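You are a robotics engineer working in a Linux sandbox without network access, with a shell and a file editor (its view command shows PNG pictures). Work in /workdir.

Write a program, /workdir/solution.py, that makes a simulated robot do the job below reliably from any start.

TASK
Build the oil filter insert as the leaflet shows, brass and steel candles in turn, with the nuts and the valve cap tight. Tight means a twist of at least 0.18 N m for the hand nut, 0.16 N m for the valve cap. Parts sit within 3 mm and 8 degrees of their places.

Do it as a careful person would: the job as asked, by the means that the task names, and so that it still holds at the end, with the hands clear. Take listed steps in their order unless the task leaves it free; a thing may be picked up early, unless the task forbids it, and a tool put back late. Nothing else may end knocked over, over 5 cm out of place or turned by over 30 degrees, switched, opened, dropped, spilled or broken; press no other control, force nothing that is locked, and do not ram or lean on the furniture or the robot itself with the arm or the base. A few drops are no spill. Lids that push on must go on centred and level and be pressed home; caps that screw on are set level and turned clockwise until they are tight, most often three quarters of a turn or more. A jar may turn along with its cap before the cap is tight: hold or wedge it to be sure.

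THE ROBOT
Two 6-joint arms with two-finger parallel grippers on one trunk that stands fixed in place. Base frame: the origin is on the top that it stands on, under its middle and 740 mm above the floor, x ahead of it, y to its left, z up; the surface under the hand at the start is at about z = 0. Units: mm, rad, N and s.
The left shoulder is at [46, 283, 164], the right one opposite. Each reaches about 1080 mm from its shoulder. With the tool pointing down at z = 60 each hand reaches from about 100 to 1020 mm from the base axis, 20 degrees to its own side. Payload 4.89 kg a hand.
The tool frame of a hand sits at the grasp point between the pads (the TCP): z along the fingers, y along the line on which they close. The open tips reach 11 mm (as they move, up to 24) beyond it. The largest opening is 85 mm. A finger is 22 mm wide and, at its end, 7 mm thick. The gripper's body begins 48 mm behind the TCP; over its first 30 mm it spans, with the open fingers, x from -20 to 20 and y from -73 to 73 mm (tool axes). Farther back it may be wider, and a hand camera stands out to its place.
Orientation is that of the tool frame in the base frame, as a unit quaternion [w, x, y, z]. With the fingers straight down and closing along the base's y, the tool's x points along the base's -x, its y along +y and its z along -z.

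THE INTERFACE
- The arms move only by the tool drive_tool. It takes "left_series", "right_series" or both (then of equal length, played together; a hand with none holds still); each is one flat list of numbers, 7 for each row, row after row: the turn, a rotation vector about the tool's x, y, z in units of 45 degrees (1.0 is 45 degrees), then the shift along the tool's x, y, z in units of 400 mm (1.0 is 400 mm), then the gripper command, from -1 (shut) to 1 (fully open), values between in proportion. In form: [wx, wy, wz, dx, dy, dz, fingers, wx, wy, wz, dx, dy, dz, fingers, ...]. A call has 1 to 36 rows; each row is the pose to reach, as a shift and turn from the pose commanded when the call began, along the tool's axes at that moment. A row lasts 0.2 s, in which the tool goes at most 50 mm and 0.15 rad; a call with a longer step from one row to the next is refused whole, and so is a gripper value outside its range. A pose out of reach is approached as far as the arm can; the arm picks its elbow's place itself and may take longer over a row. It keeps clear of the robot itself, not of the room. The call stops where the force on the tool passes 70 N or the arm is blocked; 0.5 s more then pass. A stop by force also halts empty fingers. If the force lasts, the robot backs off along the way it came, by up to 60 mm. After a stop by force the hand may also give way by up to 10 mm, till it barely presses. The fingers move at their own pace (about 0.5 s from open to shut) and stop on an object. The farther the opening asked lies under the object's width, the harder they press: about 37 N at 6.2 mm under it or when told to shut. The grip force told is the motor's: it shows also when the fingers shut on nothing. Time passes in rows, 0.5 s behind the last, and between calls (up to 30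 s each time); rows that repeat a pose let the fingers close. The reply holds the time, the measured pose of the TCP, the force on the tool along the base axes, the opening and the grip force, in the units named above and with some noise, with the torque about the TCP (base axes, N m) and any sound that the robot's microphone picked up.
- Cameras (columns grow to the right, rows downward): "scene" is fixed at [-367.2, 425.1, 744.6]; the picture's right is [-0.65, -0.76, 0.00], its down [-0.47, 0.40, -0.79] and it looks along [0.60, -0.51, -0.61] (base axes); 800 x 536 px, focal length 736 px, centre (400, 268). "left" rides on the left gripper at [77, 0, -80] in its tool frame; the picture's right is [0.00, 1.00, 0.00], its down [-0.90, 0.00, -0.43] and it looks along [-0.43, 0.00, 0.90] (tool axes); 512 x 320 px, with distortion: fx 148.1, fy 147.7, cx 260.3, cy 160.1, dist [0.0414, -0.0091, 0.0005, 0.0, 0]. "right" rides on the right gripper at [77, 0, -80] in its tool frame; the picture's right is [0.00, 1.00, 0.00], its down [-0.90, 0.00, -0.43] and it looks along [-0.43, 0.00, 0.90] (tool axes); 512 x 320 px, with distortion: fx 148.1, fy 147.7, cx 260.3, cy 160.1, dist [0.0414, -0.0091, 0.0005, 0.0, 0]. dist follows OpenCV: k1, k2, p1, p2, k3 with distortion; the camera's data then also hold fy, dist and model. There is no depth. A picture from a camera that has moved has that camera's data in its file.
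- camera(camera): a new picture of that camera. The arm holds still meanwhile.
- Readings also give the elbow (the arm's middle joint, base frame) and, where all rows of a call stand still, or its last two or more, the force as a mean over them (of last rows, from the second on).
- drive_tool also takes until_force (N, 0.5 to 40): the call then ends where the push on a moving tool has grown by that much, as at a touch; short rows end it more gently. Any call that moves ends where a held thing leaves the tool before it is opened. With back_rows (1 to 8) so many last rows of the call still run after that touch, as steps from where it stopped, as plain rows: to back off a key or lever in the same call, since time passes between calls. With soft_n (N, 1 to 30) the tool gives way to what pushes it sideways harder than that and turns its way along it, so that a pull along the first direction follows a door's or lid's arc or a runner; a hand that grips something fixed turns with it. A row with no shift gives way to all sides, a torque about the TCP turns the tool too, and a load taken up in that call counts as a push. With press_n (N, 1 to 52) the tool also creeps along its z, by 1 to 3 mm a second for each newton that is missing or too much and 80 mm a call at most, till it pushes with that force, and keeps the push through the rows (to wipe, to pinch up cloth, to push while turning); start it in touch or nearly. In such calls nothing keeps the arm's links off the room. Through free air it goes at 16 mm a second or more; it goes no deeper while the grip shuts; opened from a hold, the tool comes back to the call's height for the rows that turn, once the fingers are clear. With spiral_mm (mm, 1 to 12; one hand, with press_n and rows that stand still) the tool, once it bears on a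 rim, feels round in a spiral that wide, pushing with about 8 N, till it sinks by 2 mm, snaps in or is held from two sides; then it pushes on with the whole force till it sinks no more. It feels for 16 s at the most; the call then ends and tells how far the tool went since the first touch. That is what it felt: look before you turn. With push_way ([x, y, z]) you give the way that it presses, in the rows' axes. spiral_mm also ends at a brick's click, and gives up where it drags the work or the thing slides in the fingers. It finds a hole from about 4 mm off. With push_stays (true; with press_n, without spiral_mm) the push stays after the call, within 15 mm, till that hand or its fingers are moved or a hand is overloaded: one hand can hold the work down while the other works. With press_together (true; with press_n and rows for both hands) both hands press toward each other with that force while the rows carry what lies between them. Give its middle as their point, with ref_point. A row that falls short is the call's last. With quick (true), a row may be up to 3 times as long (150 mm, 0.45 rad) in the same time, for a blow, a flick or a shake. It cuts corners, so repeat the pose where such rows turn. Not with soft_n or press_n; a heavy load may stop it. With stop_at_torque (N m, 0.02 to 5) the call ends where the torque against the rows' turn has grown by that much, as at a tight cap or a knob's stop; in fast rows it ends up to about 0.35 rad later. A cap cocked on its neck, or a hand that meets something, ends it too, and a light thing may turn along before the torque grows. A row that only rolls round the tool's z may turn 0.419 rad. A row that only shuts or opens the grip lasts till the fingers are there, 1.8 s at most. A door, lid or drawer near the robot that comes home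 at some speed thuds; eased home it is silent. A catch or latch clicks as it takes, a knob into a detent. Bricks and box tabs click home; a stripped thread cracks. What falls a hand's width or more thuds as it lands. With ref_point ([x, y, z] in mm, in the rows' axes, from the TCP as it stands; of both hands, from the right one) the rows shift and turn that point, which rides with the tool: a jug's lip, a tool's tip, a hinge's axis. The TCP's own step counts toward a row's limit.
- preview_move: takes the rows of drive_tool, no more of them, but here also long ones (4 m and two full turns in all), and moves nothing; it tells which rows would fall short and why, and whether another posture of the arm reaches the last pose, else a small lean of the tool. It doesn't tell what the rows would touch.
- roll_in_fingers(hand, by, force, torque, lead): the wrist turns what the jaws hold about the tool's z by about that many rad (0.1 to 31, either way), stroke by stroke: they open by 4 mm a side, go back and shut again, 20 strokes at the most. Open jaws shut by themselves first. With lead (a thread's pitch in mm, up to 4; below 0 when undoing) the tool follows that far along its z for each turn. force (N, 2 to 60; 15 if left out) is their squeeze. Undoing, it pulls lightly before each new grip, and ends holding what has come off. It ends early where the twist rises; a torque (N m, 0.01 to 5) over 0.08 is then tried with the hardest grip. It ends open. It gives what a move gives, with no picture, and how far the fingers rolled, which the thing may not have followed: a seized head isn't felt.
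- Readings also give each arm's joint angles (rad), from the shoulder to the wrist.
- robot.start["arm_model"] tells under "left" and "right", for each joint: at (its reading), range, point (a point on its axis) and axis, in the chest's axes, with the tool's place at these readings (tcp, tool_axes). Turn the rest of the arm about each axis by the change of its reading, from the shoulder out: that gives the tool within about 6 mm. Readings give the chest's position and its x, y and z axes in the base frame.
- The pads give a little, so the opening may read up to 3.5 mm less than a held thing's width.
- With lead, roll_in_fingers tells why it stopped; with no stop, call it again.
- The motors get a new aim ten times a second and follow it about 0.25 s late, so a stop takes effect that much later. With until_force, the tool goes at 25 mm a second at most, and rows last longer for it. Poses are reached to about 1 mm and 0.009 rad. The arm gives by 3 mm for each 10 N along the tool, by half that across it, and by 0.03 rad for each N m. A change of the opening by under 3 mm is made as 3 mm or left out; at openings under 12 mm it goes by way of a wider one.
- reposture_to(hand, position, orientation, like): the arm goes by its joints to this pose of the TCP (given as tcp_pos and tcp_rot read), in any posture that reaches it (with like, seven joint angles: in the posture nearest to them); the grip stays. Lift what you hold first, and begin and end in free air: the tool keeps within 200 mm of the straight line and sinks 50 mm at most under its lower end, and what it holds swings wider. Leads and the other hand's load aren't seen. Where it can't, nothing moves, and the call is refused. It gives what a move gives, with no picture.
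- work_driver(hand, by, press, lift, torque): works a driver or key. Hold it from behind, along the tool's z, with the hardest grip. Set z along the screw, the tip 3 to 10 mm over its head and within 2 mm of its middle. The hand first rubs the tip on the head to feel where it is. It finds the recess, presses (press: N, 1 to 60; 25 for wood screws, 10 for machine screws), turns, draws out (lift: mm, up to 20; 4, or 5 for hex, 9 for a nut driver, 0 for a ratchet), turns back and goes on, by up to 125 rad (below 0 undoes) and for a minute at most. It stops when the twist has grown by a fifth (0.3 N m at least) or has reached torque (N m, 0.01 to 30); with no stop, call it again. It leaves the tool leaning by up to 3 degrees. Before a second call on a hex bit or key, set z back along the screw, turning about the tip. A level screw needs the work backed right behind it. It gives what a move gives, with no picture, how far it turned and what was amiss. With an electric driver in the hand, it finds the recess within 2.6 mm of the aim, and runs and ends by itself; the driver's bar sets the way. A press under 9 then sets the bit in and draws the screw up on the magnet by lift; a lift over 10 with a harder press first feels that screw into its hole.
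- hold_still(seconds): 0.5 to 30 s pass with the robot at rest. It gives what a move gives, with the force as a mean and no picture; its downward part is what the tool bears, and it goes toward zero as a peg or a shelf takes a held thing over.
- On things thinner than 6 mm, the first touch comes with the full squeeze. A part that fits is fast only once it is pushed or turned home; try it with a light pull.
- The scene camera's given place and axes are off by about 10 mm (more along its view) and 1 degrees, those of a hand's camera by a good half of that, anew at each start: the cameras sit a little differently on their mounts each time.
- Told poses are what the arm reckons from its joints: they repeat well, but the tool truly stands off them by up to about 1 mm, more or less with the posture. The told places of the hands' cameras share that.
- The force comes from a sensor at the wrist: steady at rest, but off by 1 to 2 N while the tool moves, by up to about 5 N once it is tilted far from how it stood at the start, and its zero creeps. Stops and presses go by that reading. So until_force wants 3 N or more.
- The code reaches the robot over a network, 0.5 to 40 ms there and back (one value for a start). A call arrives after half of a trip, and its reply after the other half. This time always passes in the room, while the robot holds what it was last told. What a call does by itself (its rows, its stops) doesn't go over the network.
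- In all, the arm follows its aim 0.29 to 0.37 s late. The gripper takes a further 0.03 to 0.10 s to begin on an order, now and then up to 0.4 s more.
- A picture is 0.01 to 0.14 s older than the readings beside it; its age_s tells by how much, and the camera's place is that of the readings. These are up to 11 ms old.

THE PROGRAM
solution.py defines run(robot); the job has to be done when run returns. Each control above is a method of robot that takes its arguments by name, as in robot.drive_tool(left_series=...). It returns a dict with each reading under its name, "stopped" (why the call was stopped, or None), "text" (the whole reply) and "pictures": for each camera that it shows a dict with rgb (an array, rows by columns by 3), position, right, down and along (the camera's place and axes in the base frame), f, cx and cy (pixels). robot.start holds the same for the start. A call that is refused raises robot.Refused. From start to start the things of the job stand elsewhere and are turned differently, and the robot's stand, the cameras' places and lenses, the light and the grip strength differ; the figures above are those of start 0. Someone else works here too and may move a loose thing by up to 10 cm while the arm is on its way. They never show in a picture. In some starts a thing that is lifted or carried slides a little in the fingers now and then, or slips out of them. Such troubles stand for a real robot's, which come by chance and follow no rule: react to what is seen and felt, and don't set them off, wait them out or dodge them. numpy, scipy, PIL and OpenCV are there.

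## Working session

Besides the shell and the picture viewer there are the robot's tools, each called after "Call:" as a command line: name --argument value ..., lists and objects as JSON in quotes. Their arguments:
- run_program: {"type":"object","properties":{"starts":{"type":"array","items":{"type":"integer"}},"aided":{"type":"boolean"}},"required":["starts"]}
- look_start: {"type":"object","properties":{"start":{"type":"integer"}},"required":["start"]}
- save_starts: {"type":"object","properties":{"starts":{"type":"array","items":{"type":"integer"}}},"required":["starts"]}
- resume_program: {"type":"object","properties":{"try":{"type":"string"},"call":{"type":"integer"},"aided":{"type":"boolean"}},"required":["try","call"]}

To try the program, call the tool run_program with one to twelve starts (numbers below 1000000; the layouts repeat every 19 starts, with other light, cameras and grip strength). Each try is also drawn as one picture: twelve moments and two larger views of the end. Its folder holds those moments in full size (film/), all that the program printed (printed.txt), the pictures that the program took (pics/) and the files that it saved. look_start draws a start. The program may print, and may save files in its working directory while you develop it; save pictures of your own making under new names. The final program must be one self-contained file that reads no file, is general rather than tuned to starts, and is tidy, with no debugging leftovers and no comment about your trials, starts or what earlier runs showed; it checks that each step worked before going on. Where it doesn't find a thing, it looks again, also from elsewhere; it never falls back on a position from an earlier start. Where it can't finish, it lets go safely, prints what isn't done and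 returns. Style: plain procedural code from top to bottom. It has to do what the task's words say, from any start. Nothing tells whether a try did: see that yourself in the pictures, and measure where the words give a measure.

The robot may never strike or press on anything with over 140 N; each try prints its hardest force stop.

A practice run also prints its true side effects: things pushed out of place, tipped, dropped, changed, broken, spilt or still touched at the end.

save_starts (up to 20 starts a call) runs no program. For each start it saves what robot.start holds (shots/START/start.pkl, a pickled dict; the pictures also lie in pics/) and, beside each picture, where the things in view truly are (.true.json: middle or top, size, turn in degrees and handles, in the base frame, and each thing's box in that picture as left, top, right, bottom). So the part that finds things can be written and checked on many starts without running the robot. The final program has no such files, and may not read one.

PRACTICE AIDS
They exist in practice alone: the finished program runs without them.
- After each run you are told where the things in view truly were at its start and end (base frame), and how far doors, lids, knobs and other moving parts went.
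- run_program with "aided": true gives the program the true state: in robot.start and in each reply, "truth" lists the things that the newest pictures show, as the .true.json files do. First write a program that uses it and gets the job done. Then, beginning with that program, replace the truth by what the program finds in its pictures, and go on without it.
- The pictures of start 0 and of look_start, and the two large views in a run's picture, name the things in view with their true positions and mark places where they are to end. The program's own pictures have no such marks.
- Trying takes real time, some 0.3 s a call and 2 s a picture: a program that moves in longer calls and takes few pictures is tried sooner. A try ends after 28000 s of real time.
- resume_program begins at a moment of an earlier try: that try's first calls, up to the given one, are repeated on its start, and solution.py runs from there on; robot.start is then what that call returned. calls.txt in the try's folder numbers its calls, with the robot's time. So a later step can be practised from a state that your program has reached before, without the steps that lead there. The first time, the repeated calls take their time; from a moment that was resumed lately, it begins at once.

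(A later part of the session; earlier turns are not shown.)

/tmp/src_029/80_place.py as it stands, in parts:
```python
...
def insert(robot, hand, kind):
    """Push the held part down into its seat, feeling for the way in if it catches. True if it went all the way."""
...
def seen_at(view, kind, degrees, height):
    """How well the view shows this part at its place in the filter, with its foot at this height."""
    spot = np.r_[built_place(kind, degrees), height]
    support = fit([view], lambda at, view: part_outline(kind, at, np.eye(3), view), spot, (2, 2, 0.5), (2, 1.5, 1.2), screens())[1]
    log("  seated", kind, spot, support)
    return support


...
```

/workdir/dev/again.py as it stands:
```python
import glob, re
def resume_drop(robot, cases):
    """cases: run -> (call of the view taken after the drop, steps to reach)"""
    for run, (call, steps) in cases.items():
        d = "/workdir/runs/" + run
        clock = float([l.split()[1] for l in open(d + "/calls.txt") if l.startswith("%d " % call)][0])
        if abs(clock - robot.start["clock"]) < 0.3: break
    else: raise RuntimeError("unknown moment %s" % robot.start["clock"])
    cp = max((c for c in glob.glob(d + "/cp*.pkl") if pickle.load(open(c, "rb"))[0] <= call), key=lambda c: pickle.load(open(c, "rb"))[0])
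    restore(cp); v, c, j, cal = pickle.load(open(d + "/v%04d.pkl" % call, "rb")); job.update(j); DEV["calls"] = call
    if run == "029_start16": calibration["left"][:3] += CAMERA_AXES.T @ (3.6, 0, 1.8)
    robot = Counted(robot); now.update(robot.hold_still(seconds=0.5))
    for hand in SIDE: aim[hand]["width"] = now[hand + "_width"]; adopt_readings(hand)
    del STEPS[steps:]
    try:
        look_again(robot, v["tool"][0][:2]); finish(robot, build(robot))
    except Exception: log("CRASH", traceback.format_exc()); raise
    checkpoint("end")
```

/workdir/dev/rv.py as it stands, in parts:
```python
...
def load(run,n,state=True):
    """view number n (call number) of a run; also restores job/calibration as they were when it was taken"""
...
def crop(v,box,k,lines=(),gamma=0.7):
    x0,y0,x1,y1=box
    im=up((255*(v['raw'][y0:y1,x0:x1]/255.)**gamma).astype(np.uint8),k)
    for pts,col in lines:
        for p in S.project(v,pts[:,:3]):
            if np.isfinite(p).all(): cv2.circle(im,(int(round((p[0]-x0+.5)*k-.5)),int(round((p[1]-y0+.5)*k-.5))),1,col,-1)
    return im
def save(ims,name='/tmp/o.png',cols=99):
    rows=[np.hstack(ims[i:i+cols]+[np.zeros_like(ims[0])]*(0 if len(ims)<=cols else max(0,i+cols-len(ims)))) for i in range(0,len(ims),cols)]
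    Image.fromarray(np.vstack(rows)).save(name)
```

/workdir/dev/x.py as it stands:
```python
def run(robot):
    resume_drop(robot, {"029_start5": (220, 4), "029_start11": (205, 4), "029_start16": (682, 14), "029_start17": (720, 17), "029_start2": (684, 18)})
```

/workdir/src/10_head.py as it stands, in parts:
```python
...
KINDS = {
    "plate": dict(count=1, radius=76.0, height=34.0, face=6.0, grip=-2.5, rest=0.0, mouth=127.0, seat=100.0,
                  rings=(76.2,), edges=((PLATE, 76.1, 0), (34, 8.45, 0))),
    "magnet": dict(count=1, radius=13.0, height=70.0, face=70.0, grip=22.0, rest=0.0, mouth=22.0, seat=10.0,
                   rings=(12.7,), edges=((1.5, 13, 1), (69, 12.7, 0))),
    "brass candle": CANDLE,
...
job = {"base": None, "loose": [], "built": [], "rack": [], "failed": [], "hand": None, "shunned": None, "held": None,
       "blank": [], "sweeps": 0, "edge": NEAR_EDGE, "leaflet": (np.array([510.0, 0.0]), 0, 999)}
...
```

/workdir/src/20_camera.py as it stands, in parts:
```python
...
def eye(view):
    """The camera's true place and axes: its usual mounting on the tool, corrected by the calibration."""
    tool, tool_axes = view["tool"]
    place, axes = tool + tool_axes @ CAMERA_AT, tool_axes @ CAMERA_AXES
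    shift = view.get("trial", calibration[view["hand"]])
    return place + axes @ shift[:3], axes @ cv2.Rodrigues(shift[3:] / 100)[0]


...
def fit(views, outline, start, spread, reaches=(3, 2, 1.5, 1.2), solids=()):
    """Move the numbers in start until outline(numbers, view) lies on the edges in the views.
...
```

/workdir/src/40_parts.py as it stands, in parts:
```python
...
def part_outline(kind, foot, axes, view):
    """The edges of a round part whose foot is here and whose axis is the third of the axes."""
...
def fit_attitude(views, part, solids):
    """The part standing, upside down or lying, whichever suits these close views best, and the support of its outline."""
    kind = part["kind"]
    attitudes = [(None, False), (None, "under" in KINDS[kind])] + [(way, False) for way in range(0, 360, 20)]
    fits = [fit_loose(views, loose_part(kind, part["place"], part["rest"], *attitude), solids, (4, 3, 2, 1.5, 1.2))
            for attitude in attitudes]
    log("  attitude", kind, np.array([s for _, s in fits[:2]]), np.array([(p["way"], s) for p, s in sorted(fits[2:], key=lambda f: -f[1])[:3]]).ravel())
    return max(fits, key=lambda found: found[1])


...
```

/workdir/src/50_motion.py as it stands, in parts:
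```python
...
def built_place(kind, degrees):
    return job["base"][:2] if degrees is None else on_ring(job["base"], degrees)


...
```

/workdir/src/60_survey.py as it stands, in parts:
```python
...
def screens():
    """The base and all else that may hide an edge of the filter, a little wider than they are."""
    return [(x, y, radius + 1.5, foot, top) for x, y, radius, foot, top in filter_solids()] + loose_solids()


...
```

```bash
cd /workdir && cat src/80_place.py src/90_run.py; cat dev/sum.sh dev/lg.sh dev/dl.sh dev/inject.py
```

```text
# ---------------------------------------------------------------- putting in place

def carrying_pose(place, z, yaw, way=None, flipped=False):
    """The tool's pose at about this yaw that rests the held part at this place and height, upright unless told otherwise."""
    held = job["held"]
    foot, own = part_pose(loose_part(held["kind"], place, z, way, flipped))
    axes = Rotation.align_vectors([own[:, 2]], [upright(yaw) @ held["axes"][:, 2]])[0].as_matrix() @ upright(yaw)
    return pose_of(foot - axes @ held["foot"], axes, yaw)


def foot_height(hand):
    return held_pose(tool_pose(hand))[0][2]


def lowered(hand, z):
    """The pose straight under the present one at which the held part's foot is at this height."""
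    return raised(aim[hand]["pose"], tool_pose(hand)[0][2] - aim[hand]["pose"][2] + z - foot_height(hand))


def release(robot, hand):
    set_fingers(robot, hand, grip_width(job["held"]["kind"]) + 8)
    job["held"] = None
    rise(robot, hand)


def resting_options(hand):
    """Ways to put the held part on a free spot of the table: the part as it would rest, and the poses that it takes.

    A part that is held across the fingers can only be laid down, so that the hand can then lean in and stand it up.
    """
    kind, (across, _, down) = job["held"]["kind"], job["held"]["axes"][:, 2]
    spots, others = make_grid((320, 0), (140, 400), 20).reshape(-1, 2), np.array(all_solids(hand))
    room = (np.linalg.norm(spots[:, None] - others[:, :2], axis=2) - others[:, 2]).min(1) - KINDS[kind]["radius"]
    score = np.minimum(room, 70) - abs(np.linalg.norm(spots - shoulder(hand), axis=1) - 400) / 6
    score -= np.linalg.norm(spots - aim[hand]["pose"][:2], axis=1) / 40
    for index in [index for index in np.argsort(-score) if room[index] > 25][:60]:
        spot = spots[index]
        for yaw in sorted(arm_yaw(hand, spot) + np.arange(-150, 151, 30), key=lambda yaw: abs(yaw - aim[hand]["pose"][3])):
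            if abs(down) > 0.65:
                yield loose_part(kind, spot, 0.0, None, down > 0), [carrying_pose(spot, 0, yaw, None, down > 0)]
            elif room[index] > KINDS[kind]["height"] / 2 + 10:
                part = loose_part(kind, spot, 0.0, yaw + 180 * (across > 0))
                for raising in grasp_yaws(hand, part, RAISING):
                    yield part, [carrying_pose(spot, 0, yaw, part["way"]), grasp_pose(part, raising, RAISING)]


def set_down(robot, hand):
    """Put the held part on the table where it is easy to take again. True if it is there.

    If no such spot can be reached, the part is lowered where it is till it touches, and let go.
    """
    hull, solids = gripper_points(grip_width(job["held"]["kind"]) + 12), all_solids(hand)
    roomy = ((part, poses) for part, poses in resting_options(hand)
             if all(270 < wrist_reach(hand, pose) < 800 and clearance(hand, pose, hull, solids) > 8 for pose in poses))
    for part, poses in islice(roomy, 60):
        if all(reachable(robot, hand, route(hand, pose)) for pose in poses):
            if move(robot, hand, *route(hand, raised(poses[0], 30))):
                move(robot, hand, raised(poses[0], -15), step=2, until_force=4)
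            log("set down", part, poses[0], held_pose(tool_pose(hand))[0], holding(hand))
            if not holding(hand) or aim[hand]["pose"][2] > poses[0][2] + 25:
                return False
            job["loose"].append(part)
            release(robot, hand)
            return True
    log("NO SPOT")
    move(robot, hand, lowered(hand, -3), step=4, until_force=4)
    release(robot, hand)
    return False


def plate_yaw(near):
    """The tool's yaw, nearest to the one given, at which the held plate's stud holes are over the studs."""
    hole = upright(0) @ job["held"]["axes"][:, 0]
    return near + (job["base"][2] - np.degrees(np.arctan2(hole[1], hole[0])) - near + 60) % 120 - 60


def plan_placing(robot, hand, kind, degrees):
    """The yaw with the most room for the hand at the part's seat; for a thread, one that leaves a long first turn."""
    place, shape, options = built_place(kind, degrees), KINDS[kind], []
    depth = shape.get("deep", shape["seat"])
    hull = gripper_points(grip_width(kind) + 8)
    solids = [solid for solid in all_solids(hand) if np.hypot(*(solid[:2] - place)) > 1]
    middle = arm_yaw(hand, place)
    yaws = middle + np.arange(-150, 151, 10)
    if kind == "plate":
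        yaws = [yaw for yaw in plate_yaw(0) + np.arange(-480, 481, 120) if abs(yaw - middle) < 150]
    for yaw in yaws:
        gap = clearance(hand, carrying_pose(place, depth, yaw), hull, solids)
        facing = heading(yaw) @ (job["base"][:2] - place) / RING
        short = 9 * ("pitch" in shape and yaw < middle + 55)
        options.append((min(gap, 7) + 1.5 * facing - abs(yaw - aim[hand]["pose"][3]) / 200 - short, gap, yaw))
    for _, gap, yaw in sorted(options, reverse=True):
        if gap > -2 and reachable(robot, hand, route(hand, carrying_pose(place, depth, yaw))):
            log("place", kind, degrees, round(yaw), "gap", round(gap, 1))
            return yaw
    return None


def bring_over(robot, hand, kind, degrees):
    """Carry the held part to just over its seat and line it up by sight. True if it got there."""
    mouth = KINDS[kind]["mouth"]
    for _ in range(2):
        yaw = plan_placing(robot, hand, kind, degrees)
        if yaw is None:
            log("NO PLACING")
            job["shunned"] = hand
            return False
        # The plate would hide the base, so it stops short of it for the look.
        aside = 105 * heading(yaw) * (kind == "plate")
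        if not move(robot, hand, *route(hand, carrying_pose(built_place(kind, degrees) + aside, SAFE + 8, yaw))):
            return False
        view = look(robot, hand)
        if not measure_held(view):
            return False
        if refit_filter(view):
            break
        if not (find_filter(robot, hand) and holding(hand)):
            return False
    else:
        return False
    if kind == "plate":
        yaw = plate_yaw(yaw)
        if not move(robot, hand, carrying_pose(built_place(kind, degrees), SAFE + 8, yaw)):
            return False
    if mouth < 100:
        if not move(robot, hand, carrying_pose(built_place(kind, degrees), mouth + 24, yaw), step=25):
            return False
        view = look(robot, hand)
        if not (measure_held(view) and refit_filter(view)):
            return False
    return move(robot, hand, carrying_pose(built_place(kind, degrees), mouth + 4, yaw), step=6, until_force=8)


def insert(robot, hand, kind):
    """Push the held part down into its seat, feeling for the way in if it catches. True if it went all the way."""
    shape = KINDS[kind]
    depth = shape.get("deep", shape["seat"])
    log("  off", held_pose(tool_pose(hand))[0])
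    move(robot, hand, lowered(hand, max(depth - 2, shape["mouth"] - 16)), step=1.5, until_force=12)
    log("  first", held_pose(tool_pose(hand))[0], now[hand + "_wrist_force"])
    if holding(hand) and foot_height(hand) > max(depth + 2.5, shape["mouth"] - 12):
        now.update(robot.drive_tool(**rows_for(hand, [aim[hand]["pose"]] * 3), press_n=8, spiral_mm=4))
        adopt_readings(hand)
        log("  SPIRAL", now["stopped"], held_pose(tool_pose(hand))[0], now[hand + "_wrist_force"], now["clock"])
    if holding(hand) and foot_height(hand) > depth + 1.5:
        move(robot, hand, lowered(hand, depth - 2), step=4, until_force=10)
        log("  second", held_pose(tool_pose(hand))[0], now[hand + "_wrist_force"])
    # A washer that catches on its stud slides on by itself once it is let go.
    return holding(hand) and foot_height(hand) < depth + (13 if kind == "washer" else 2.5)


# ---------------------------------------------------------------- screwing on

def twist(hand):
    """How far the wrist's last joint is turned clockwise from the middle of its range, in rad."""
    return -SIDE[hand] * now[hand + "_joint angles"][6]


def roll(robot, hand, angle, step, sink, **options):
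    """Turn the hand clockwise about its own axis, in steps of at most so many rad, while it sinks by so many mm.

    Gives the angle that it turned and whether the twist stopped it.
    """
    count, start = int(np.clip(np.ceil(max(abs(angle) / step, abs(sink) / 0.5)), 1, 36)), twist(hand)
    rows = [[0, 0, share * angle / (np.pi / 4), 0, 0, share * np.clip(sink, -18, 18) / 400, aim[hand]["width"] / 42.6 - 1]
            for share in np.arange(1, count + 1) / count]
    now.update(robot.drive_tool(**{hand + "_series": np.ravel(rows).tolist()}, **options))
    adopt_readings(hand)
    log("   roll %.2f" % angle, "twist %.2f" % twist(hand), tool_pose(hand)[0], now[hand + "_wrist_force"], now[hand + "_moment"][2], now[hand + "_width"], now[hand + "_finger_force"], now["stopped"])
    return twist(hand) - start, "torque" in (now["stopped"] or "")


def seated_pose(kind, degrees, yaw):
    """The pose at which the fingers hold a part that is home."""
    return grasp_pose(loose_part(kind, built_place(kind, degrees), KINDS[kind]["seat"]), yaw, 0)


def regrip(robot, hand, kind, degrees, start):
    """Let go of a nut or the cap, turn the wrist back to this twist and grip again. True if the fingers found it."""
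    set_fingers(robot, hand, grip_width(kind) + 10)
    roll(robot, hand, start - twist(hand), 0.41, aim[hand]["pose"][2] - seated_pose(kind, degrees, 0)[2] - 1.5)
    return abs(set_fingers(robot, hand, 0) - grip_width(kind)) < 2


def tighten(robot, hand, kind):
    """Turn in small steps till the wrist has twice held well over the twist that counts as tight. True if it is tight.

    A weak grip slips round before that; a brisk turn then gets the most out of it.
    """
    twists, tight = [0.0, 0.0], KINDS[kind]["tight"]
    while len(twists) < 26:
        roll(robot, hand, 0.07, 0.035, 0)
        twists.append(now[hand + "_moment"][2])
        if sorted(twists)[-2] > tight + 0.09:
            break
    else:
        roll(robot, hand, 2.9 - twist(hand), 0.41, 0, stop_at_torque=0.3)
    log("  tighten", np.array(twists), now[hand + "_finger_force"])
    return max(twists) > tight


def run_down(robot, hand, kind, degrees, to_go):
    """Run a nut or the cap down its thread stroke by stroke, by about so many rad, and tighten it. True if it is tight.

    Where it jams more than a turn too soon, it is backed off by a stroke and tried again.
    """
    lead = KINDS[kind]["pitch"] * 5.8 / (2 * np.pi)
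    for _ in range(14):
        if not regrip(robot, hand, kind, degrees, -2.9):
            return False
        turned, stopped = roll(robot, hand, 5.8, 0.41, lead, stop_at_torque=0.15)
        to_go -= turned
        if stopped and to_go > 2 * np.pi:
            log("JAMMED", to_go)
            if regrip(robot, hand, kind, degrees, 2.9):
                to_go = min(to_go - roll(robot, hand, -5.8, 0.41, -lead, stop_at_torque=0.5)[0], 2 * np.pi * KINDS[kind]["turns"])
        elif stopped and regrip(robot, hand, kind, degrees, -2.0) and tighten(robot, hand, kind):
            return True
    return False


def screw_on(robot, hand, kind, degrees):
    """Start a nut or the cap on its thread under a light push and run it down. True if it is tight."""
    turned = roll(robot, hand, 2.9 - twist(hand), 0.3, 0, press_n=6, stop_at_torque=0.15)[0]
    return run_down(robot, hand, kind, degrees, 2 * np.pi * KINDS[kind]["turns"] - turned)


def retighten(robot, kind, degrees):
    """Come down on a nut or the cap that is already on and tighten it once more. True if it is tight."""
    for _ in range(4):
        hand, place = job["hand"], built_place(kind, degrees)
        yaw = arm_yaw(hand, place) + 60
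        aim[hand]["width"] = grip_width(kind) + 12
        way = route(hand, at_height(seated_pose(kind, degrees, yaw), SAFE + 30))
        if not (reachable(robot, hand, way) and move(robot, hand, *way)):
            take_turn(robot, OTHER[hand])
        elif not refit_filter(look(robot, hand)):
            find_filter(robot, hand)
        else:
            tight = (move(robot, hand, seated_pose(kind, degrees, yaw), step=5, until_force=8)
                     and abs(set_fingers(robot, hand, 0) - grip_width(kind)) < 2
                     and (tighten(robot, hand, kind) or run_down(robot, hand, kind, degrees, 0)))
            set_fingers(robot, hand, grip_width(kind) + 10)
            rise(robot, hand)
            if tight:
                return True
    return False


# ---------------------------------------------------------------- one part from the table to its place

def fetch(robot, kind):
    """Get a part of this kind into the fingers, upright and straight from above. True if the working hand then holds it."""
    for _ in range(3):
        if job["held"] is None:
            if not any(part["kind"] == kind for part in job["loose"]):
                search_table(robot)
            if not pick(robot, kind):
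                return False
        if not job["held"]["askew"]:
            return True
        if not set_down(robot, job["hand"]):
            return False
    return False


def seen_at(view, kind, degrees, height):
    """How well the view shows this part at its place in the filter, with its foot at this height."""
    spot = np.r_[built_place(kind, degrees), height]
    support = fit([view], lambda at, view: part_outline(kind, at, np.eye(3), view), spot, (2, 2, 0.5), (2, 1.5, 1.2), screens())[1]
    log("  seated", kind, spot, support)
    return support


def is_home(robot, view, kind, degrees, inserted):
    """Find out where the part has gone, from a view with the fingers empty. True if it is in its place."""
    shape, place = KINDS[kind], view["tool"][0][:2]
    if np.linalg.norm(place - built_place(kind, degrees)) < 10:
        if inserted or "pitch" not in shape:
            # The poppet sinks out of sight in the plate's neck.
            if kind == "poppet" and inserted or seen_at(view, kind, degrees, shape["seat"]) > (0.35 if inserted else 0.55):
                return True
            inserted = inserted or kind == "poppet"
        elif seen_at(view, kind, degrees, shape["deep"]) > 0.45:
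            job["loose"].append(loose_part(kind, built_place(kind, degrees), shape["deep"]))
            return False
    log("DROPPED" if not inserted else "UNSEATED")
    look_again(robot, place)
    return inserted and kind in missing()


def fit_part(robot, kind, degrees):
    """Fetch a part and put it in its place, trying again where that fails. True if it is home."""
    threaded = "pitch" in KINDS[kind]
    for _ in range(10):
        inserted = fetch(robot, kind) and bring_over(robot, job["hand"], kind, degrees) and insert(robot, job["hand"], kind)
        hand = job["hand"]
        tight = inserted and threaded and screw_on(robot, hand, kind, degrees)
        if not inserted and holding(hand):
            log("PLACE FAILED", now[hand + "_width"], tool_pose(hand)[0])
            rise(robot, hand)
            set_down(robot, hand)
        if inserted or job["held"] and not holding(hand):
            release(robot, hand)
            view = look(robot, hand)
            if is_home(robot, view, kind, degrees, inserted):
                job["built"].append((kind, degrees))
                job["shunned"] = None
                refit_filter(view)
                return not threaded or tight or retighten(robot, kind, degrees)
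    return False

# ---------------------------------------------------------------- the job

def begin(robot):
    now.update(robot.start)
    for hand in SIDE:
        aim[hand] = {"width": 85.2}
        adopt_readings(hand)
    for hand in sorted(SIDE, key=lambda hand: aim[hand]["pose"][1] * SIDE[hand]):
        park(robot, hand)
    return survey(robot)


def build(robot):
    """Take the leaflet's steps in their order. Gives what went wrong, or None."""
    for kind, degrees in STEPS[len(job["built"]):]:
        checkpoint()
        if not fit_part(robot, kind, degrees):
            return "a %s could not be fitted" % kind
        # Each nut draws the plate down a little and so eases the others.
        if (kind, degrees) == ("nut", 240) and not all([retighten(robot, "nut", nut) for nut in (0, 120, 240)]):
            return "a nut could not be tightened"
    return None


def finish(robot, trouble):
    """Put down what is still held, take the hands away and tell how the job stands."""
    if job["held"] is not None and not set_down(robot, job["hand"]):
        release(robot, job["hand"])
    if job["hand"]:
        park(robot, job["hand"])
    if trouble:
        print("Not done: %s. Not in place: %s." % (trouble, ", ".join(kind for kind, _ in STEPS[len(job["built"]):]) or "nothing"))
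    else:
        print("The filter insert is built; its nuts and cap are tight.")


def run(robot):
    try:
        trouble = build(robot) if begin(robot) else "the filter base was not found"
    except robot.Refused as refusal:
        log("CRASH", refusal)
        trouble = "a move was refused (%s)" % refusal
    finish(robot, trouble)
#!/bin/bash
# dev/sum.sh RUN : trouble lines of all starts of a run
for d in /workdir/runs/$1_start*; do b=$(basename $d); echo "--- $b: $(grep -c 'checkpoint cp[0-9]' $d/log.txt) steps, $(tail -2 $d/log.txt | head -1 | cut -c1-60)"; /workdir/dev/lg.sh $b | grep -E "FAILED|NO PLACING|GONE|FILTER|CRASH|DROPPED|SLID|FALLEN|UNSEATED|missing \{'|EXTRA \{'(s|h)" | sed -e 's/^\(\[[0-9]*\] found\).*missing/\1 ... missing/' | cut -c1-${W:-130} | head -${N:-8}; done
#!/bin/bash
# dev/lg.sh RUN [from-call] : compact log
sed -e 's/stopped in row \([0-9]*\) (\(left\|right\) hand): /r\1 /; s/; the commanded pose[^[]*/ /; s/the force on the tool changed by as much as was asked/TOUCH/; s/it sank and bears again, or is held from two sides/SANK/; s/  */ /g' $(ls -d /workdir/runs/$1 /workdir/runs/$1_* 2>/dev/null | head -1)/log.txt | grep -vE "EXTRA \{'(truth|stops so far|taken|every row|head pan|row|stopped in)" | awk -v n=${2:-0} -v m=${3:-99999} '{k=substr($1,2)+0} k>=n && k<=m' | cut -c1-${W:-200}
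#!/bin/bash
W=${W:-150} /workdir/dev/lg.sh "$@" | grep -vE "preview|no room|EXTRA|  shut|stop (left|right)" | sed -e "s/'kind': //; s/'place': array//; s/'rest': 0.0, //; s/np.float64//g; s/np.False_/False/; s/np.True_/True/; s/'doubt': [A-Za-z]*//; s/\(\.[0-9][0-9]\)[0-9]*/\1/g"
INJ = {"rng": None, "seen": set(), "n": None}
def truth_now(robot, kind):
    key = {"brass candle": "brass", "steel candle": "steel"}.get(kind, kind)
    tr = robot.camera(camera="scene").get("truth") or []
    return [(t["name"][:9], t["centre"], t["tilt"]) for t in tr if key in t["name"] and t["tilt"] > 5 or t["tilt"] > 5]
_bring_over, _move = bring_over, move
def bring_over(robot, hand, kind, degrees):
    if INJ["rng"] is None: INJ["rng"] = np.random.default_rng(int(abs(job["base"][0]) * 1000) + SEED)
    if (kind, degrees) not in INJ["seen"]:
        INJ["seen"].add((kind, degrees))
        if INJ["rng"].random() < PROB.get(kind, 0.3): INJ["n"] = int(INJ["rng"].integers(1, 8))
    return _bring_over(robot, hand, kind, degrees)
def move(robot, hand, *waypoints, **k):
    if INJ["n"] and job["held"] and not k:
        n, INJ["n"] = INJ["n"], None
        poses = between(aim[hand]["pose"], waypoints, 42, 7.5)[:n + 2]
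        rows = np.array(rows_for(hand, poses)[hand + "_series"]).reshape(-1, 7)
        rows[min(n, len(rows) - 1):, 6] = (grip_width(job["held"]["kind"]) + 25) / 42.6 - 1
        now.update(robot.drive_tool(**{hand + "_series": rows.ravel().tolist()})); adopt_readings(hand)
        set_fingers(robot, hand, 0)
        log("INJECT", job["held"]["kind"], n, tool_pose(hand)[0], truth_now(robot, job["held"]["kind"]))
        return False
    return _move(robot, hand, *waypoints, **k)
SEED = 0
PROB = {"magnet": 0.5, "plate": 0.5, "poppet": 0.4, "spring": 0.4, "cap": 0.4, "washer": 0.25, "nut": 0.25}
```

```bash
cd /workdir && python3 - <<'E'
p='src/40_parts.py'; s=open(p).read()
s=s.replace("""    attitudes = [(None, False), (None, "under" in KINDS[kind])] + [(way, False) for way in range(0, 360, 20)]
""","""    attitudes = [(None, False), (None, "under" in KINDS[kind])] + [(way, False) for way in range(0, 360, 20) if kind != "washer"]
""")
open(p,'w').write(s)
E
./build.sh dev/tail.py dev/again.py dev/x.py && python3 -c "import solution"; cp -r src /tmp/src_036
```

```text
(no output)
```

Call:
resume_program --try "029_start5" --call 220

```text
start 5: the program ran to its end; ended at 535 s after 108 calls; force stops 0; side effects: none; picture: runs/036_start5/film.png
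truly, at the start (base frame, mm): filter base middle [309.0, -67.0, 63.0], turned -81.0 degrees; magnet core middle [115.0, -231.0, 35.0], turned -56.0 degrees; steel filter candle middle [290.0, -255.0, 50.0], turned -106.0 degrees; brass filter candle middle [342.0, 67.0, 50.0], turned -68.0 degrees; steel filter candle middle [263.0, -190.0, 50.0], turned -121.0 degrees; brass filter candle middle [406.0, 55.0, 50.0], turned -82.0 degrees; steel filter candle middle [376.0, -224.0, 50.0], turned -93.0 degrees; spacer tube middle [293.0, 102.0, 39.0], turned -104.0 degrees; thick washer middle [467.0, -17.0, 16.0], turned -91.0 degrees; spacer tube middle [455.0, 157.0, 39.0], turned -64.0 degrees; thick washer middle [466.0, -72.0, 16.0], turned -91.0 degrees; spacer tube middle [491.0, 159.0, 39.0], turned -93.0 degrees; thick washer middle [465.0, -127.0, 16.0], turned -91.0 degrees; filter top plate middle [363.0, -391.0, 17.0], turned -43.0 degrees; valve spring middle [450.0, 94.0, 10.0], turned -118.0 degrees; hand nut middle [239.0, 383.0, 7.0], turned -113.0 degrees
truly, at the end (base frame, mm): filter base middle [309.0, -67.0, 63.0], turned -81.0 degrees; magnet core middle [309.0, -67.0, 45.0], turned -102.0 degrees; brass filter candle middle [328.0, -120.0, 60.0], turned -60.0 degrees; steel filter candle middle [290.0, -255.0, 50.0], turned -106.0 degrees; brass filter candle middle [255.0, -57.0, 60.0], turned 19.0 degrees; steel filter candle middle [263.0, -190.0, 50.0], turned -121.0 degrees; brass filter candle middle [346.0, -25.0, 60.0], turned 165.0 degrees; steel filter candle middle [376.0, -224.0, 50.0], turned -93.0 degrees; spacer tube middle [293.0, 102.0, 39.0], turned -104.0 degrees; thick washer middle [468.0, -18.0, 16.0], turned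 -83.0 degrees; spacer tube middle [455.0, 157.0, 39.0], turned -64.0 degrees; thick washer middle [466.0, -74.0, 10.0], turned -89.0 degrees; spacer tube middle [491.0, 159.0, 39.0], turned -93.0 degrees; thick washer middle [466.0, -128.0, 2.0], turned -91.0 degrees; filter top plate middle [363.0, -391.0, 17.0], turned -43.0 degrees; valve poppet middle [150.0, -38.0, 8.0], turned -153.0 degrees
The filter insert is built; its nuts and cap are tight.
```

```bash
cd /workdir && dev/dl.sh 036_start5 | head -70
```

```text
[233] rack 0.08 [30.02 81.9 ] [-153.48 68.33]
[233] found brass candle [81.04 48.18] 0.00 147.20 0.70
[233] stock: missing {}
[233] == checkpoint cp3.pkl clock 355.40 real 14
[233] NO GRASP brass candle
[234] NUDGE right [ 21.98 97.57 30.02 215.18 -25. 0. ] [121.16 33.65 30.02 215.18 -25. 0. ] 4.79
[251] rack 0.09 [57.23 21.26] [-148.34 78.87]
[251] found brass candle [114.92 3.94] 0.00 156.10 0.69
[251] stock: missing {}
[252] grasp brass candle [114.92 3.94] 156.10 right [156.1 0. -16. ] 34.00 score -0.26 refused 0
[255] seen [-0.03 0.02] 156.15 0.77
[257] seen [-0.58 0.44] 156.06 0.78
[259] shut 21.60 44.10 [28.9 -0. 18.01]
[265] set down {'brass candle', ([ 460., -260.]), 'way': (-116.18), 'flipped': False, 'doubt':
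[269] grasp brass candle [ 460. -260.] -116.18 right [-116.18 55. 0. ] 34.00 score 8.48 refused 0
[271] seen [0.43 1.06] -116.20 0.83
[273] seen [ 0.33 -0.19] -116.02 0.96
[275] shut 21.60 43.60 [21.7 -0. 55.63]
[278] set down {'brass candle', ([ 460., -260.]), 'way': None, 'flipped': False, } [ 453.68 -272.
[280] DROPPED
[292] rack 0.66 [478.1 -79.6] [-17.56 167.08]
[292] found brass candle [ 480.29 -224.37] 0.00 244.37 0.62
[292] stock: missing {}
[293] grasp brass candle [ 480.29 -224.37] 244.37 right [-115.63 55. 16. ] 34.00 score 3.95 refused 0
[296] seen [-0.18 -0.4 ] 244.59 0.86
[298] seen [0.55 0.16] 244.61 0.78
[300] shut 22.00 44.00 [30.96 -0. 68.45]
[304] set down {'brass candle', ([ 460., -260.]), 'way': None, 'flipped': False, } [ 458.73 -246.
[308] grasp brass candle [ 460. -260.] None right [-86.18 0. 0. ] 34.00 score 14.40 refused 0
[310] seen [ 0.91 -0.13] None 0.87
[312] seen [-0.4 0. ] None 0.90
[314] shut 22.00 44.20 [ 0.2 0. 93.5]
[316] place brass candle 280 139 gap 8.80
[319] held brass candle [ 0.05 0.1 0. 0.17 -0.02 0. ] 0.94 other [-0.2 0.14 1.69 0.46 3.38 0. ] 0.73
[319] filter [0.09 0.24 0.13] 0.87
[321] held brass candle [ 0.04 0.13 -0. 0.1 0.06 0. ] 0.92 other [ 0.16 0.14 13.49 0.09 -0.84 0. ] 0.65
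[321] filter [ 0.42 -0.15 -0.22] 0.82
[322] off [ 328.24 -119.89 26.2 ]
[323] first [ 328.21 -120.04 9.8 ] [-1.0, -0.9, 4.3]
[327] seated brass candle [ 328.2 -120.03 10. ] 0.94
[327] filter [-0.4 0.06 0.54] 0.82
[328] == checkpoint cpend.pkl clock 535.00 real 159
```

Call:
resume_program --try "029_start16" --call 682

```text
start 16: the program ran to its end; ended at 1747 s after 557 calls; force stops 0; side effects: none; picture: runs/037_start16/film.png
truly, at the start (base frame, mm): filter base middle [277.0, -76.0, 63.0], turned 6.0 degrees; magnet core middle [479.0, -235.0, 35.0], turned -31.0 degrees; brass filter candle middle [186.0, 59.0, 50.0], turned -89.0 degrees; steel filter candle middle [165.0, -189.0, 50.0], turned -88.0 degrees; brass filter candle middle [283.0, 82.0, 50.0], turned -66.0 degrees; steel filter candle middle [262.0, -202.0, 50.0], turned -95.0 degrees; brass filter candle middle [401.0, 65.0, 50.0], turned -109.0 degrees; steel filter candle middle [375.0, -221.0, 50.0], turned -94.0 degrees; spacer tube middle [457.0, 115.0, 39.0], turned -72.0 degrees; thick washer middle [467.0, -24.0, 16.0], turned -94.0 degrees; spacer tube middle [507.0, 160.0, 39.0], turned -107.0 degrees; thick washer middle [464.0, -79.0, 16.0], turned -94.0 degrees; spacer tube middle [458.0, 261.0, 39.0], turned -57.0 degrees; thick washer middle [460.0, -134.0, 16.0], turned -94.0 degrees; filter top plate middle [298.0, -361.0, 17.0], turned 115.0 degrees; valve poppet middle [408.0, 114.0, 8.0], turned 120.0 degrees
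truly, at the end (base frame, mm): filter base middle [277.0, -76.0, 63.0], turned 6.0 degrees; brass filter candle middle [331.0, -61.0, 60.0], turned 9.0 degrees; steel filter candle middle [308.0, -30.0, 60.0], turned -178.0 degrees; brass filter candle middle [264.0, -131.0, 60.0], turned 45.0 degrees; steel filter candle middle [301.0, -127.0, 60.0], turned -139.0 degrees; brass filter candle middle [237.0, -37.0, 60.0], turned -104.0 degrees; steel filter candle middle [221.0, -73.0, 60.0], turned -62.0 degrees; spacer tube middle [271.0, -20.0, 61.0], turned -98.0 degrees; thick washer middle [271.0, -20.0, 108.0], turned -89.0 degrees; thick washer middle [271.0, -21.0, 112.0], turned 103.0 degrees; thick washer middle [232.0, -109.0, 108.0], turned 20.0 degrees; filter top plate middle [277.0, -75.0, 117.0], turned 126.0 degrees; valve poppet middle [408.0, 114.0, 8.0], turned 120.0 degrees; valve spring middle [210.0, 147.0, 10.0], turned 122.0 degrees; hand nut middle [396.0, -114.0, 7.0], turned 21.0 degrees; hand nut middle [136.0, -142.0, 7.0], turned 169.0 degrees
Not done: a washer could not be fitted. Not in place: washer.
```

```bash
cd /workdir && dev/dl.sh 037_start16 | cut -c1-140 | head -120
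```

```text
[695] rack 0.84 [459.08 -77.33] [ 11.72 167.59]
[695] faint washer [ 430.35 -161.27] 14.00 None 0.26
[695] faint washer [197.14 -67.45] 0.00 None 0.23
[695] faint washer [ 457.25 -117.8 ] 14.00 None 0.22
[695] faint washer [364.27 -49.7 ] 0.00 None 0.21
[695] faint washer [440.85 14.47] 14.00 None 0.21
[708] attitude washer [0.14 0.14] []
[708] inspected {'washer', ([ 428.97, -163.28]), 'rest': 14.0, 'way': None, 'flipped': False, } 0.14
[720] attitude washer [0.23 0.23] []
[720] inspected {'washer', ([196.48, -67.23]), 'way': None, 'flipped': False, } 0.23
[732] attitude washer [0.22 0.22] []
[732] inspected {'washer', ([ 459.53, -118.88]), 'rest': 14.0, 'way': None, 'flipped': False, } 0.22
[732] stock: missing {'washer': 1}
[732] == checkpoint cp11.pkl clock 1118.80 real 91
[733] grasp washer [465. -79.01] None right [85.55 0. 0. ] 34.00 score 4.12 refused 0
[735] seen [-1.42 0.06] None 0.66
[737] seen [1.55 0.6 ] None 0.61
[739] shut 22.10 23.90 [ 0.17 0. 22.8 ]
[741] place washer 0 -75 gap 1.90
[743] held washer [-0.08 -0.15 -0.18 -0. 0.05 0. ] 0.82 other [-0.08 -0.15 -0.18 -0. 0.05 0. ] 0
[743] filter [-1.68 0.36 -0.19] 0.54
[744] off [271.75 -19.68 131.18]
[745] first [271.23 -20.47 120.68] [0.4, -4.7, 1.8]
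[746] SPIRAL r3 SANK [270.76 -19.88 109.8 ] [0.0, -0.7, 1.1] 1154.10
[747] second [270.86 -19.88 109.7 ] [0.2, -1.1, 1.2]
[751] seated washer [271.35 -19.53 106. ] 0.77
[751] filter [-0.02 0.6 -0. ] 0.63
[751] == checkpoint cp12.pkl clock 1159.00 real 174
[752] grasp washer [ 461.24 -133.65] None right [-90.14 0. 0. ] 34.00 score 3.42 refused 0
[754] seen [-1.82 0.14] None 0.57
[756] seen [ 1.13 -0.55] None 0.44
[758] shut 22.10 23.90 [-0.5 -0. 22.9]
[760] place washer 120 29 gap 2.00
[762] held washer [ 0.02 -0.16 0.12 0.01 0. 0. ] 0.77 other [ 0.02 -0.16 0.12 0.01 0. 0. ] 0
[762] filter [ 0.35 -0.89 0.94] 0.58
[763] off [ 232.19 -108.32 130.88]
[764] first [ 232.49 -108.32 110.98] [0.2, -1.0, 0.6]
[765] second [ 232.5 -108.37 107.58] [-1.1, -1.8, 6.7]
[769] seated washer [ 232.2 -108.92 106. ] 1.00
[769] filter [ 0.38 0.4 -0.14] 0.66
[769] == checkpoint cp13.pkl clock 1189.50 real 229
[812] rack 0.70 [462. -78.] [ 11.72 167.59]
[812] faint washer [445.54 15.35] 0.00 None 0.37
[812] faint washer [ 438.45 -169.29] 0.00 None 0.32
[812] faint washer [ 478.72 -171.71] 0.00 None 0.31
[824] attitude washer [0.23 0.23] []
[824] inspected {'washer', ([446.26, 16.63]), 'way': None, 'flipped': False, } 0.23
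[837] attitude washer [0.29 0.29] []
[837] inspected {'washer', ([ 480.95, -172.11]), 'way': None, 'flipped': False, } 0.29
[837] stock: missing {'washer': 1}
[837] NO GRASP washer
[881] rack 0.71 [462. -78.] [ 11.72 167.59]
[881] faint washer [445.22 15.29] 0.00 None 0.33
[881] faint washer [ 438.07 -168.98] 0.00 None 0.30
[881] faint washer [489.42 12.34] 0.00 None 0.29
[893] attitude washer [0.15 0.15] []
[893] inspected {'washer', ([491.68, 13.63]), 'way': None, 'flipped': False, } 0.15
[893] stock: missing {'washer': 1}
[893] NO GRASP washer
[937] rack 0.73 [462. -78.] [ 11.72 167.59]
[937] faint washer [445.39 16.08] 0.00 None 0.30
[937] faint washer [489.76 12.68] 0.00 None 0.28
[937] faint washer [ 437.47 -168.92] 0.00 None 0.28
[937] stock: missing {'washer': 1}
[937] NO GRASP washer
[980] rack 0.71 [462. -78.] [ 11.72 167.59]
[980] faint washer [445.39 15.29] 0.00 None 0.34
[980] faint washer [ 438.19 -169.07] 0.00 None 0.32
[980] faint washer [489.37 12.52] 0.00 None 0.31
[980] faint washer [444.45 14.87] 14.00 None 0.17
[980] stock: missing {'washer': 1}
[980] NO GRASP washer
[1023] rack 0.71 [462. -78.] [ 11.72 167.59]
[1023] faint washer [445.03 15.55] 0.00 None 0.35
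[1023] faint washer [ 437.38 -169.41] 0.00 None 0.30
[1023] faint washer [489.82 12.48] 0.00 None 0.29
[1023] stock: missing {'washer': 1}
[1023] NO GRASP washer
[1066] rack 0.73 [462. -78.] [ 11.72 167.59]
[1066] faint washer [445.22 15.15] 0.00 None 0.31
[1066] faint washer [ 437.77 -168.79] 0.00 None 0.30
[1066] faint washer [490.08 12.53] 0.00 None 0.27
[1066] stock: missing {'washer': 1}
[1066] NO GRASP washer
[1109] rack 0.70 [462. -78.] [ 11.72 167.59]
[1109] faint washer [445.12 15.65] 0.00 None 0.34
[1109] faint washer [ 438.28 -168.9 ] 0.00 None 0.32
[1109] faint washer [489.41 12.39] 0.00 None 0.31
[1109] stock: missing {'washer': 1}
[1109] NO GRASP washer
[1152] rack 0.72 [462. -78.] [ 11.72 167.59]
[1152] faint washer [445.78 15.53] 0.00 None 0.33
[1152] faint washer [ 438.01 -169.09] 0.00 None 0.31
[1152] faint washer [489.57 12.55] 0.00 None 0.28
[1152] stock: missing {'washer': 1}
[1152] NO GRASP washer
[1195] rack 0.73 [462. -78.] [ 11.72 167.59]
[1195] faint washer [445.36 15.73] 0.00 None 0.30
[1195] faint washer [ 437.7 -168.71] 0.00 None 0.29
[1195] faint washer [489.81 12.63] 0.00 None 0.28
[1195] stock: missing {'washer': 1}
[1195] NO GRASP washer
[1238] rack 0.71 [462. -78.] [ 11.72 167.59]
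[1238] faint washer [445.05 15.8 ] 0.00 None 0.35
[1238] faint washer [ 438.22 -169.29] 0.00 None 0.32
[1238] faint washer [488.71 12.41] 0.00 None 0.30
[1238] stock: missing {'washer': 1}
[1238] NO GRASP washer
[1239] == checkpoint cpend.pkl clock 1746.70 real 687
```

```bash
cd /workdir && dev/dl.sh 029_start16 560 700 | cut -c1-140 | head -70
```

```text
[561] grasp spacer [300. 100.] None left [-123.71 0. 0. ] 30.00 score 14.40 refused 0
[563] seen [ 4. -0.31] None 0.94
[565] seen [-0.03 0.29] None 0.97
[567] shut 18.10 23.00 [-0.05 -0. 80.6 ]
[569] place spacer 240 -129 gap 9.90
[571] held spacer [-0.2 -1.27 -0.54 0.12 0.15 0. ] 0.48 SLID [-0.22 -0.46 -4.81 1.28 -2.83 0. ] 0.64
[571] PLACE FAILED 18.10 [330.3 -99.6 238.2]
[576] set down {'spacer', ([300., 100.]), 'way': None, 'flipped': False, } [ 299.93 99.25 75.79 -
[580] grasp spacer [300. 100.] None left [-123.71 0. 0. ] 30.00 score 14.40 refused 0
[582] seen [4.73 1.42] None 0.91
[584] seen [-0.14 0.11] None 0.86
[586] shut 18.10 24.20 [ 0.55 0. 80.2 ]
[588] place spacer 240 -129 gap 9.70
[590] held spacer [-0.11 -1.2 -0.4 0.13 0.17 0. ] 0.45 SLID [-0.28 -0.5 -3.39 1.46 5.67 0. ] 0.69
[590] PLACE FAILED 18.10 [330.7 -99. 238.9]
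[595] set down {'spacer', ([300., 100.]), 'way': None, 'flipped': False, } [ 301.17 101.12 76.71 
[599] grasp spacer [300. 100.] None left [-113.71 0. 0. ] 30.00 score 14.40 refused 0
[601] seen [ 0.77 -2.27] None 0.42
[603] seen [-1.32 -4.46] None 0.83
[605] shut 17.20 24.60 [-0.19 0. 80.6 ]
[607] place spacer 240 -129 gap 9.80
[609] held spacer [-0.21 -1.3 -0.58 0.12 0.11 0. ] 0.49 other [-0.19 -0.5 -4.81 1.14 -2.65 0. ] 0.62
[609] filter [-0.14 -0.03 -0.57] 0.79
[610] off [330.15 -99.79 130.87]
[611] first [ 330.25 -100.29 126.67] [-0.5, -1.0, 1.0]
[612] SPIRAL None [327.55 -98.29 46.67] [-0.3, 0.0, -0.1] 930.00
[613] second [327.24 -98.02 22.08] [-0.6, 0.7, 5.2]
[617] seated spacer [330.04 -99.58 22. ] 0.75
[617] filter [0.09 0.14 0.15] 0.74
[617] == checkpoint cp10.pkl clock 936.50 real 913
[618] grasp plate [ 299.64 -361.91] None left [-123.6 0. 0. ] 41.00 score 11.36 refused 0
[620] seen [0.95 0.38] None 0.99
[622] seen [-0.34 0.35] None 0.99
[624] shut 30.00 24.00 [-0.08 0. 31.4 ]
[626] place plate None -113 gap 17.10
[629] INJECT plate 4 [ 276.5 -286.2 189.2] []
[631] DROPPED
[644] found plate [ 302.11 -364.55] 0.00 None 0.90
[644] stock: missing {}
[646] grasp plate [ 302.11 -364.55] None left [-63.53 0. 0. ] 41.00 score 10.32 refused 0
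[648] seen [1.17 0.48] None 1.00
[650] seen [-0.26 -0.28] None 0.93
[652] shut 30.00 24.00 [-0.25 0. 32.2 ]
[654] place plate None -53 gap 17.30
[656] held plate [-2.1 -0.31 -0.12 -0.05 -0.23 0.27] 0.93 other [-2.74 -0.33 4.93 0.4 5.74 0.03] 0.51
[656] filter [-0.16 -0.41 -0.07] 0.97
[658] off [278.72 -76.76 131.82]
[659] first [278.31 -76.53 127.02] [-0.6, -0.6, -1.2]
[660] SPIRAL r3 SANK [278.27 -78.1 100.53] [-0.1, -0.4, -1.7] 1012.60
[664] seated plate [278.89 -76.91 100. ] 0.98
[664] filter [-0.68 1. 0.27] 0.85
[664] == checkpoint cp11.pkl clock 1016.20 real 976
[665] grasp washer [468.12 -23.68] None left [-94.64 0. 0. ] 34.00 score 10.63 refused 0
[667] seen [-0.45 -0.23] None 0.78
[669] seen [ 1.02 -0.41] None 0.77
[671] shut 22.10 24.10 [ 0.67 -0. 22.7 ]
[673] place washer 0 -88 gap 1.70
[675] held washer [-0.68 -0.38 -1.86 0. -0.11 0. ] 0.72 other [-0.68 -0.38 -1.86 0. -0.11 0. ] 0
[675] filter [ 0.32 0.29 -0.35] 0.81
[676] off [272.61 -20.2 131.16]
[677] first [273.11 -20.1 127.96] [-0.3, -0.1, -0.1]
[678] SPIRAL r3 the held thing left the tool [272.07 -19.83 119.96] [0.7, -0.6, 1.3] 1041.70
[682] seated washer [272.84 -19.91 106. ] 0.23
[682] DROPPED
[694] stock: missing {'washer': 1}
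[695] grasp washer [ 461.24 -133.65] None left [87.15 0. 0. ] 34.00 score 9.86 refused 0
[697] seen [-0.06 -0.87] None 0.66
[699] seen [1.44 0.33] None 0.64
```

```bash
cd /workdir && cat dev/rv.py && ls runs/037_start16/*.pkl | head -20
```

```text
import sys,pickle,glob,re,os; sys.path.insert(0,'/workdir')
import numpy as np, cv2, solution as S
from PIL import Image
np.set_printoptions(precision=2,suppress=True,linewidth=170)
up=lambda a,k:cv2.resize(np.ascontiguousarray(a),None,fx=k,fy=k,interpolation=cv2.INTER_CUBIC)
LAST={}
def load(run,n,state=True):
    """view number n (call number) of a run; also restores job/calibration as they were when it was taken"""
    d=glob.glob(f'/workdir/runs/{run}*')[0]
    v,c,job,cal=pickle.load(open(f'{d}/v{n:04d}.pkl','rb'))
    if 'raw' not in v:
        ns=sorted(int(os.path.basename(p)[1:5]) for p in glob.glob(d+'/v*.pkl'))
        ps=[p for p in sorted(glob.glob(d+'/pics/*.png')) if not os.path.basename(p).startswith('000_')]
        v['raw']=np.array(Image.open(ps[ns.index(n)]).convert('RGB'))
    rgb=v['raw'].astype(np.float32)
    if state: S.job.update(job); S.calibration.update(cal)
    for p in S.job['loose']: p.setdefault('rest',S.KINDS[p['kind']]['rest']); p.setdefault('way',None); p.setdefault('flipped',False); p.setdefault('doubt',False)
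    if LAST.get('run')!=run:
        LAST['run']=run
        for h in S.SIDE: S.camera_casts[h].clear()
        for p in sorted(glob.glob(d+'/v*.pkl'))[:19]:
            w=pickle.load(open(p,'rb'))[0]
            if 'raw' in w: S.mask_gripper(w,(320,512)); S.develop(w,w['raw'].astype(np.float32))
    S.mask_gripper(v,(320,512)); S.develop(v,rgb)
    return v
def crop(v,box,k,lines=(),gamma=0.7):
    x0,y0,x1,y1=box
    im=up((255*(v['raw'][y0:y1,x0:x1]/255.)**gamma).astype(np.uint8),k)
    for pts,col in lines:
        for p in S.project(v,pts[:,:3]):
            if np.isfinite(p).all(): cv2.circle(im,(int(round((p[0]-x0+.5)*k-.5)),int(round((p[1]-y0+.5)*k-.5))),1,col,-1)
    return im
def save(ims,name='/tmp/o.png',cols=99):
    rows=[np.hstack(ims[i:i+cols]+[np.zeros_like(ims[0])]*(0 if len(ims)<=cols else max(0,i+cols-len(ims)))) for i in range(0,len(ims),cols)]
    Image.fromarray(np.vstack(rows)).save(name)
runs/037_start16/cp11.pkl
runs/037_start16/cp12.pkl
runs/037_start16/cp13.pkl
runs/037_start16/cpend.pkl
runs/037_start16/v0686.pkl
runs/037_start16/v0689.pkl
runs/037_start16/v0692.pkl
runs/037_start16/v0695.pkl
runs/037_start16/v0699.pkl
runs/037_start16/v0702.pkl
runs/037_start16/v0705.pkl
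runs/037_start16/v0708.pkl
runs/037_start16/v0711.pkl
runs/037_start16/v0714.pkl
runs/037_start16/v0717.pkl
runs/037_start16/v0720.pkl
runs/037_start16/v0723.pkl
runs/037_start16/v0726.pkl
runs/037_start16/v0729.pkl
runs/037_start16/v0732.pkl
```

```bash
cd /workdir && cat > /tmp/t.py <<'E'
import sys; sys.path.insert(0,'/workdir/dev')
from rv import *
S.log=lambda *a:None
vs=[load('037_start16',n) for n in (686,689,692,695)]
print(S.job['base'], S.calibration)
for deg in (0,120,240):
    spot=np.r_[S.built_place('washer',deg),106]
    print(deg,S.fit(vs,lambda at,view:S.part_outline('washer',at,np.eye(3),view),spot,(2,2,.5),(2,1.5,1.2),S.screens()), [round(S.seen_at(v,'washer',deg,106),2) for v in vs])
save([crop(v,(130,30,390,230),2) for v in vs],cols=2)
E
python3 /tmp/t.py
```

```text
[278.53 -75.62  95.83] {'left': array([ 0.81,  6.45, -5.42, -0.36,  0.37,  0.57]), 'right': array([-6.59, -5.05, -8.5 , -0.43, -0.52,  0.64])}
0 (array([271.55, -21.06, 105.57]), np.float64(0.8039109438460394)) [np.float64(0.97), np.float64(0.89), np.float64(0.82), np.float64(0.86)]
120 (array([ 235.21, -112.34,  106.1 ]), np.float64(0.05727542686462402)) [np.float64(0.17), np.float64(0.0), np.float64(0.12), np.float64(0.24)]
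240 (array([ 333.93, -100.23,  106.08]), np.float64(0.18152771707166704)) [np.float64(0.03), np.float64(0.0), np.float64(0.18), np.float64(0.0)]
```

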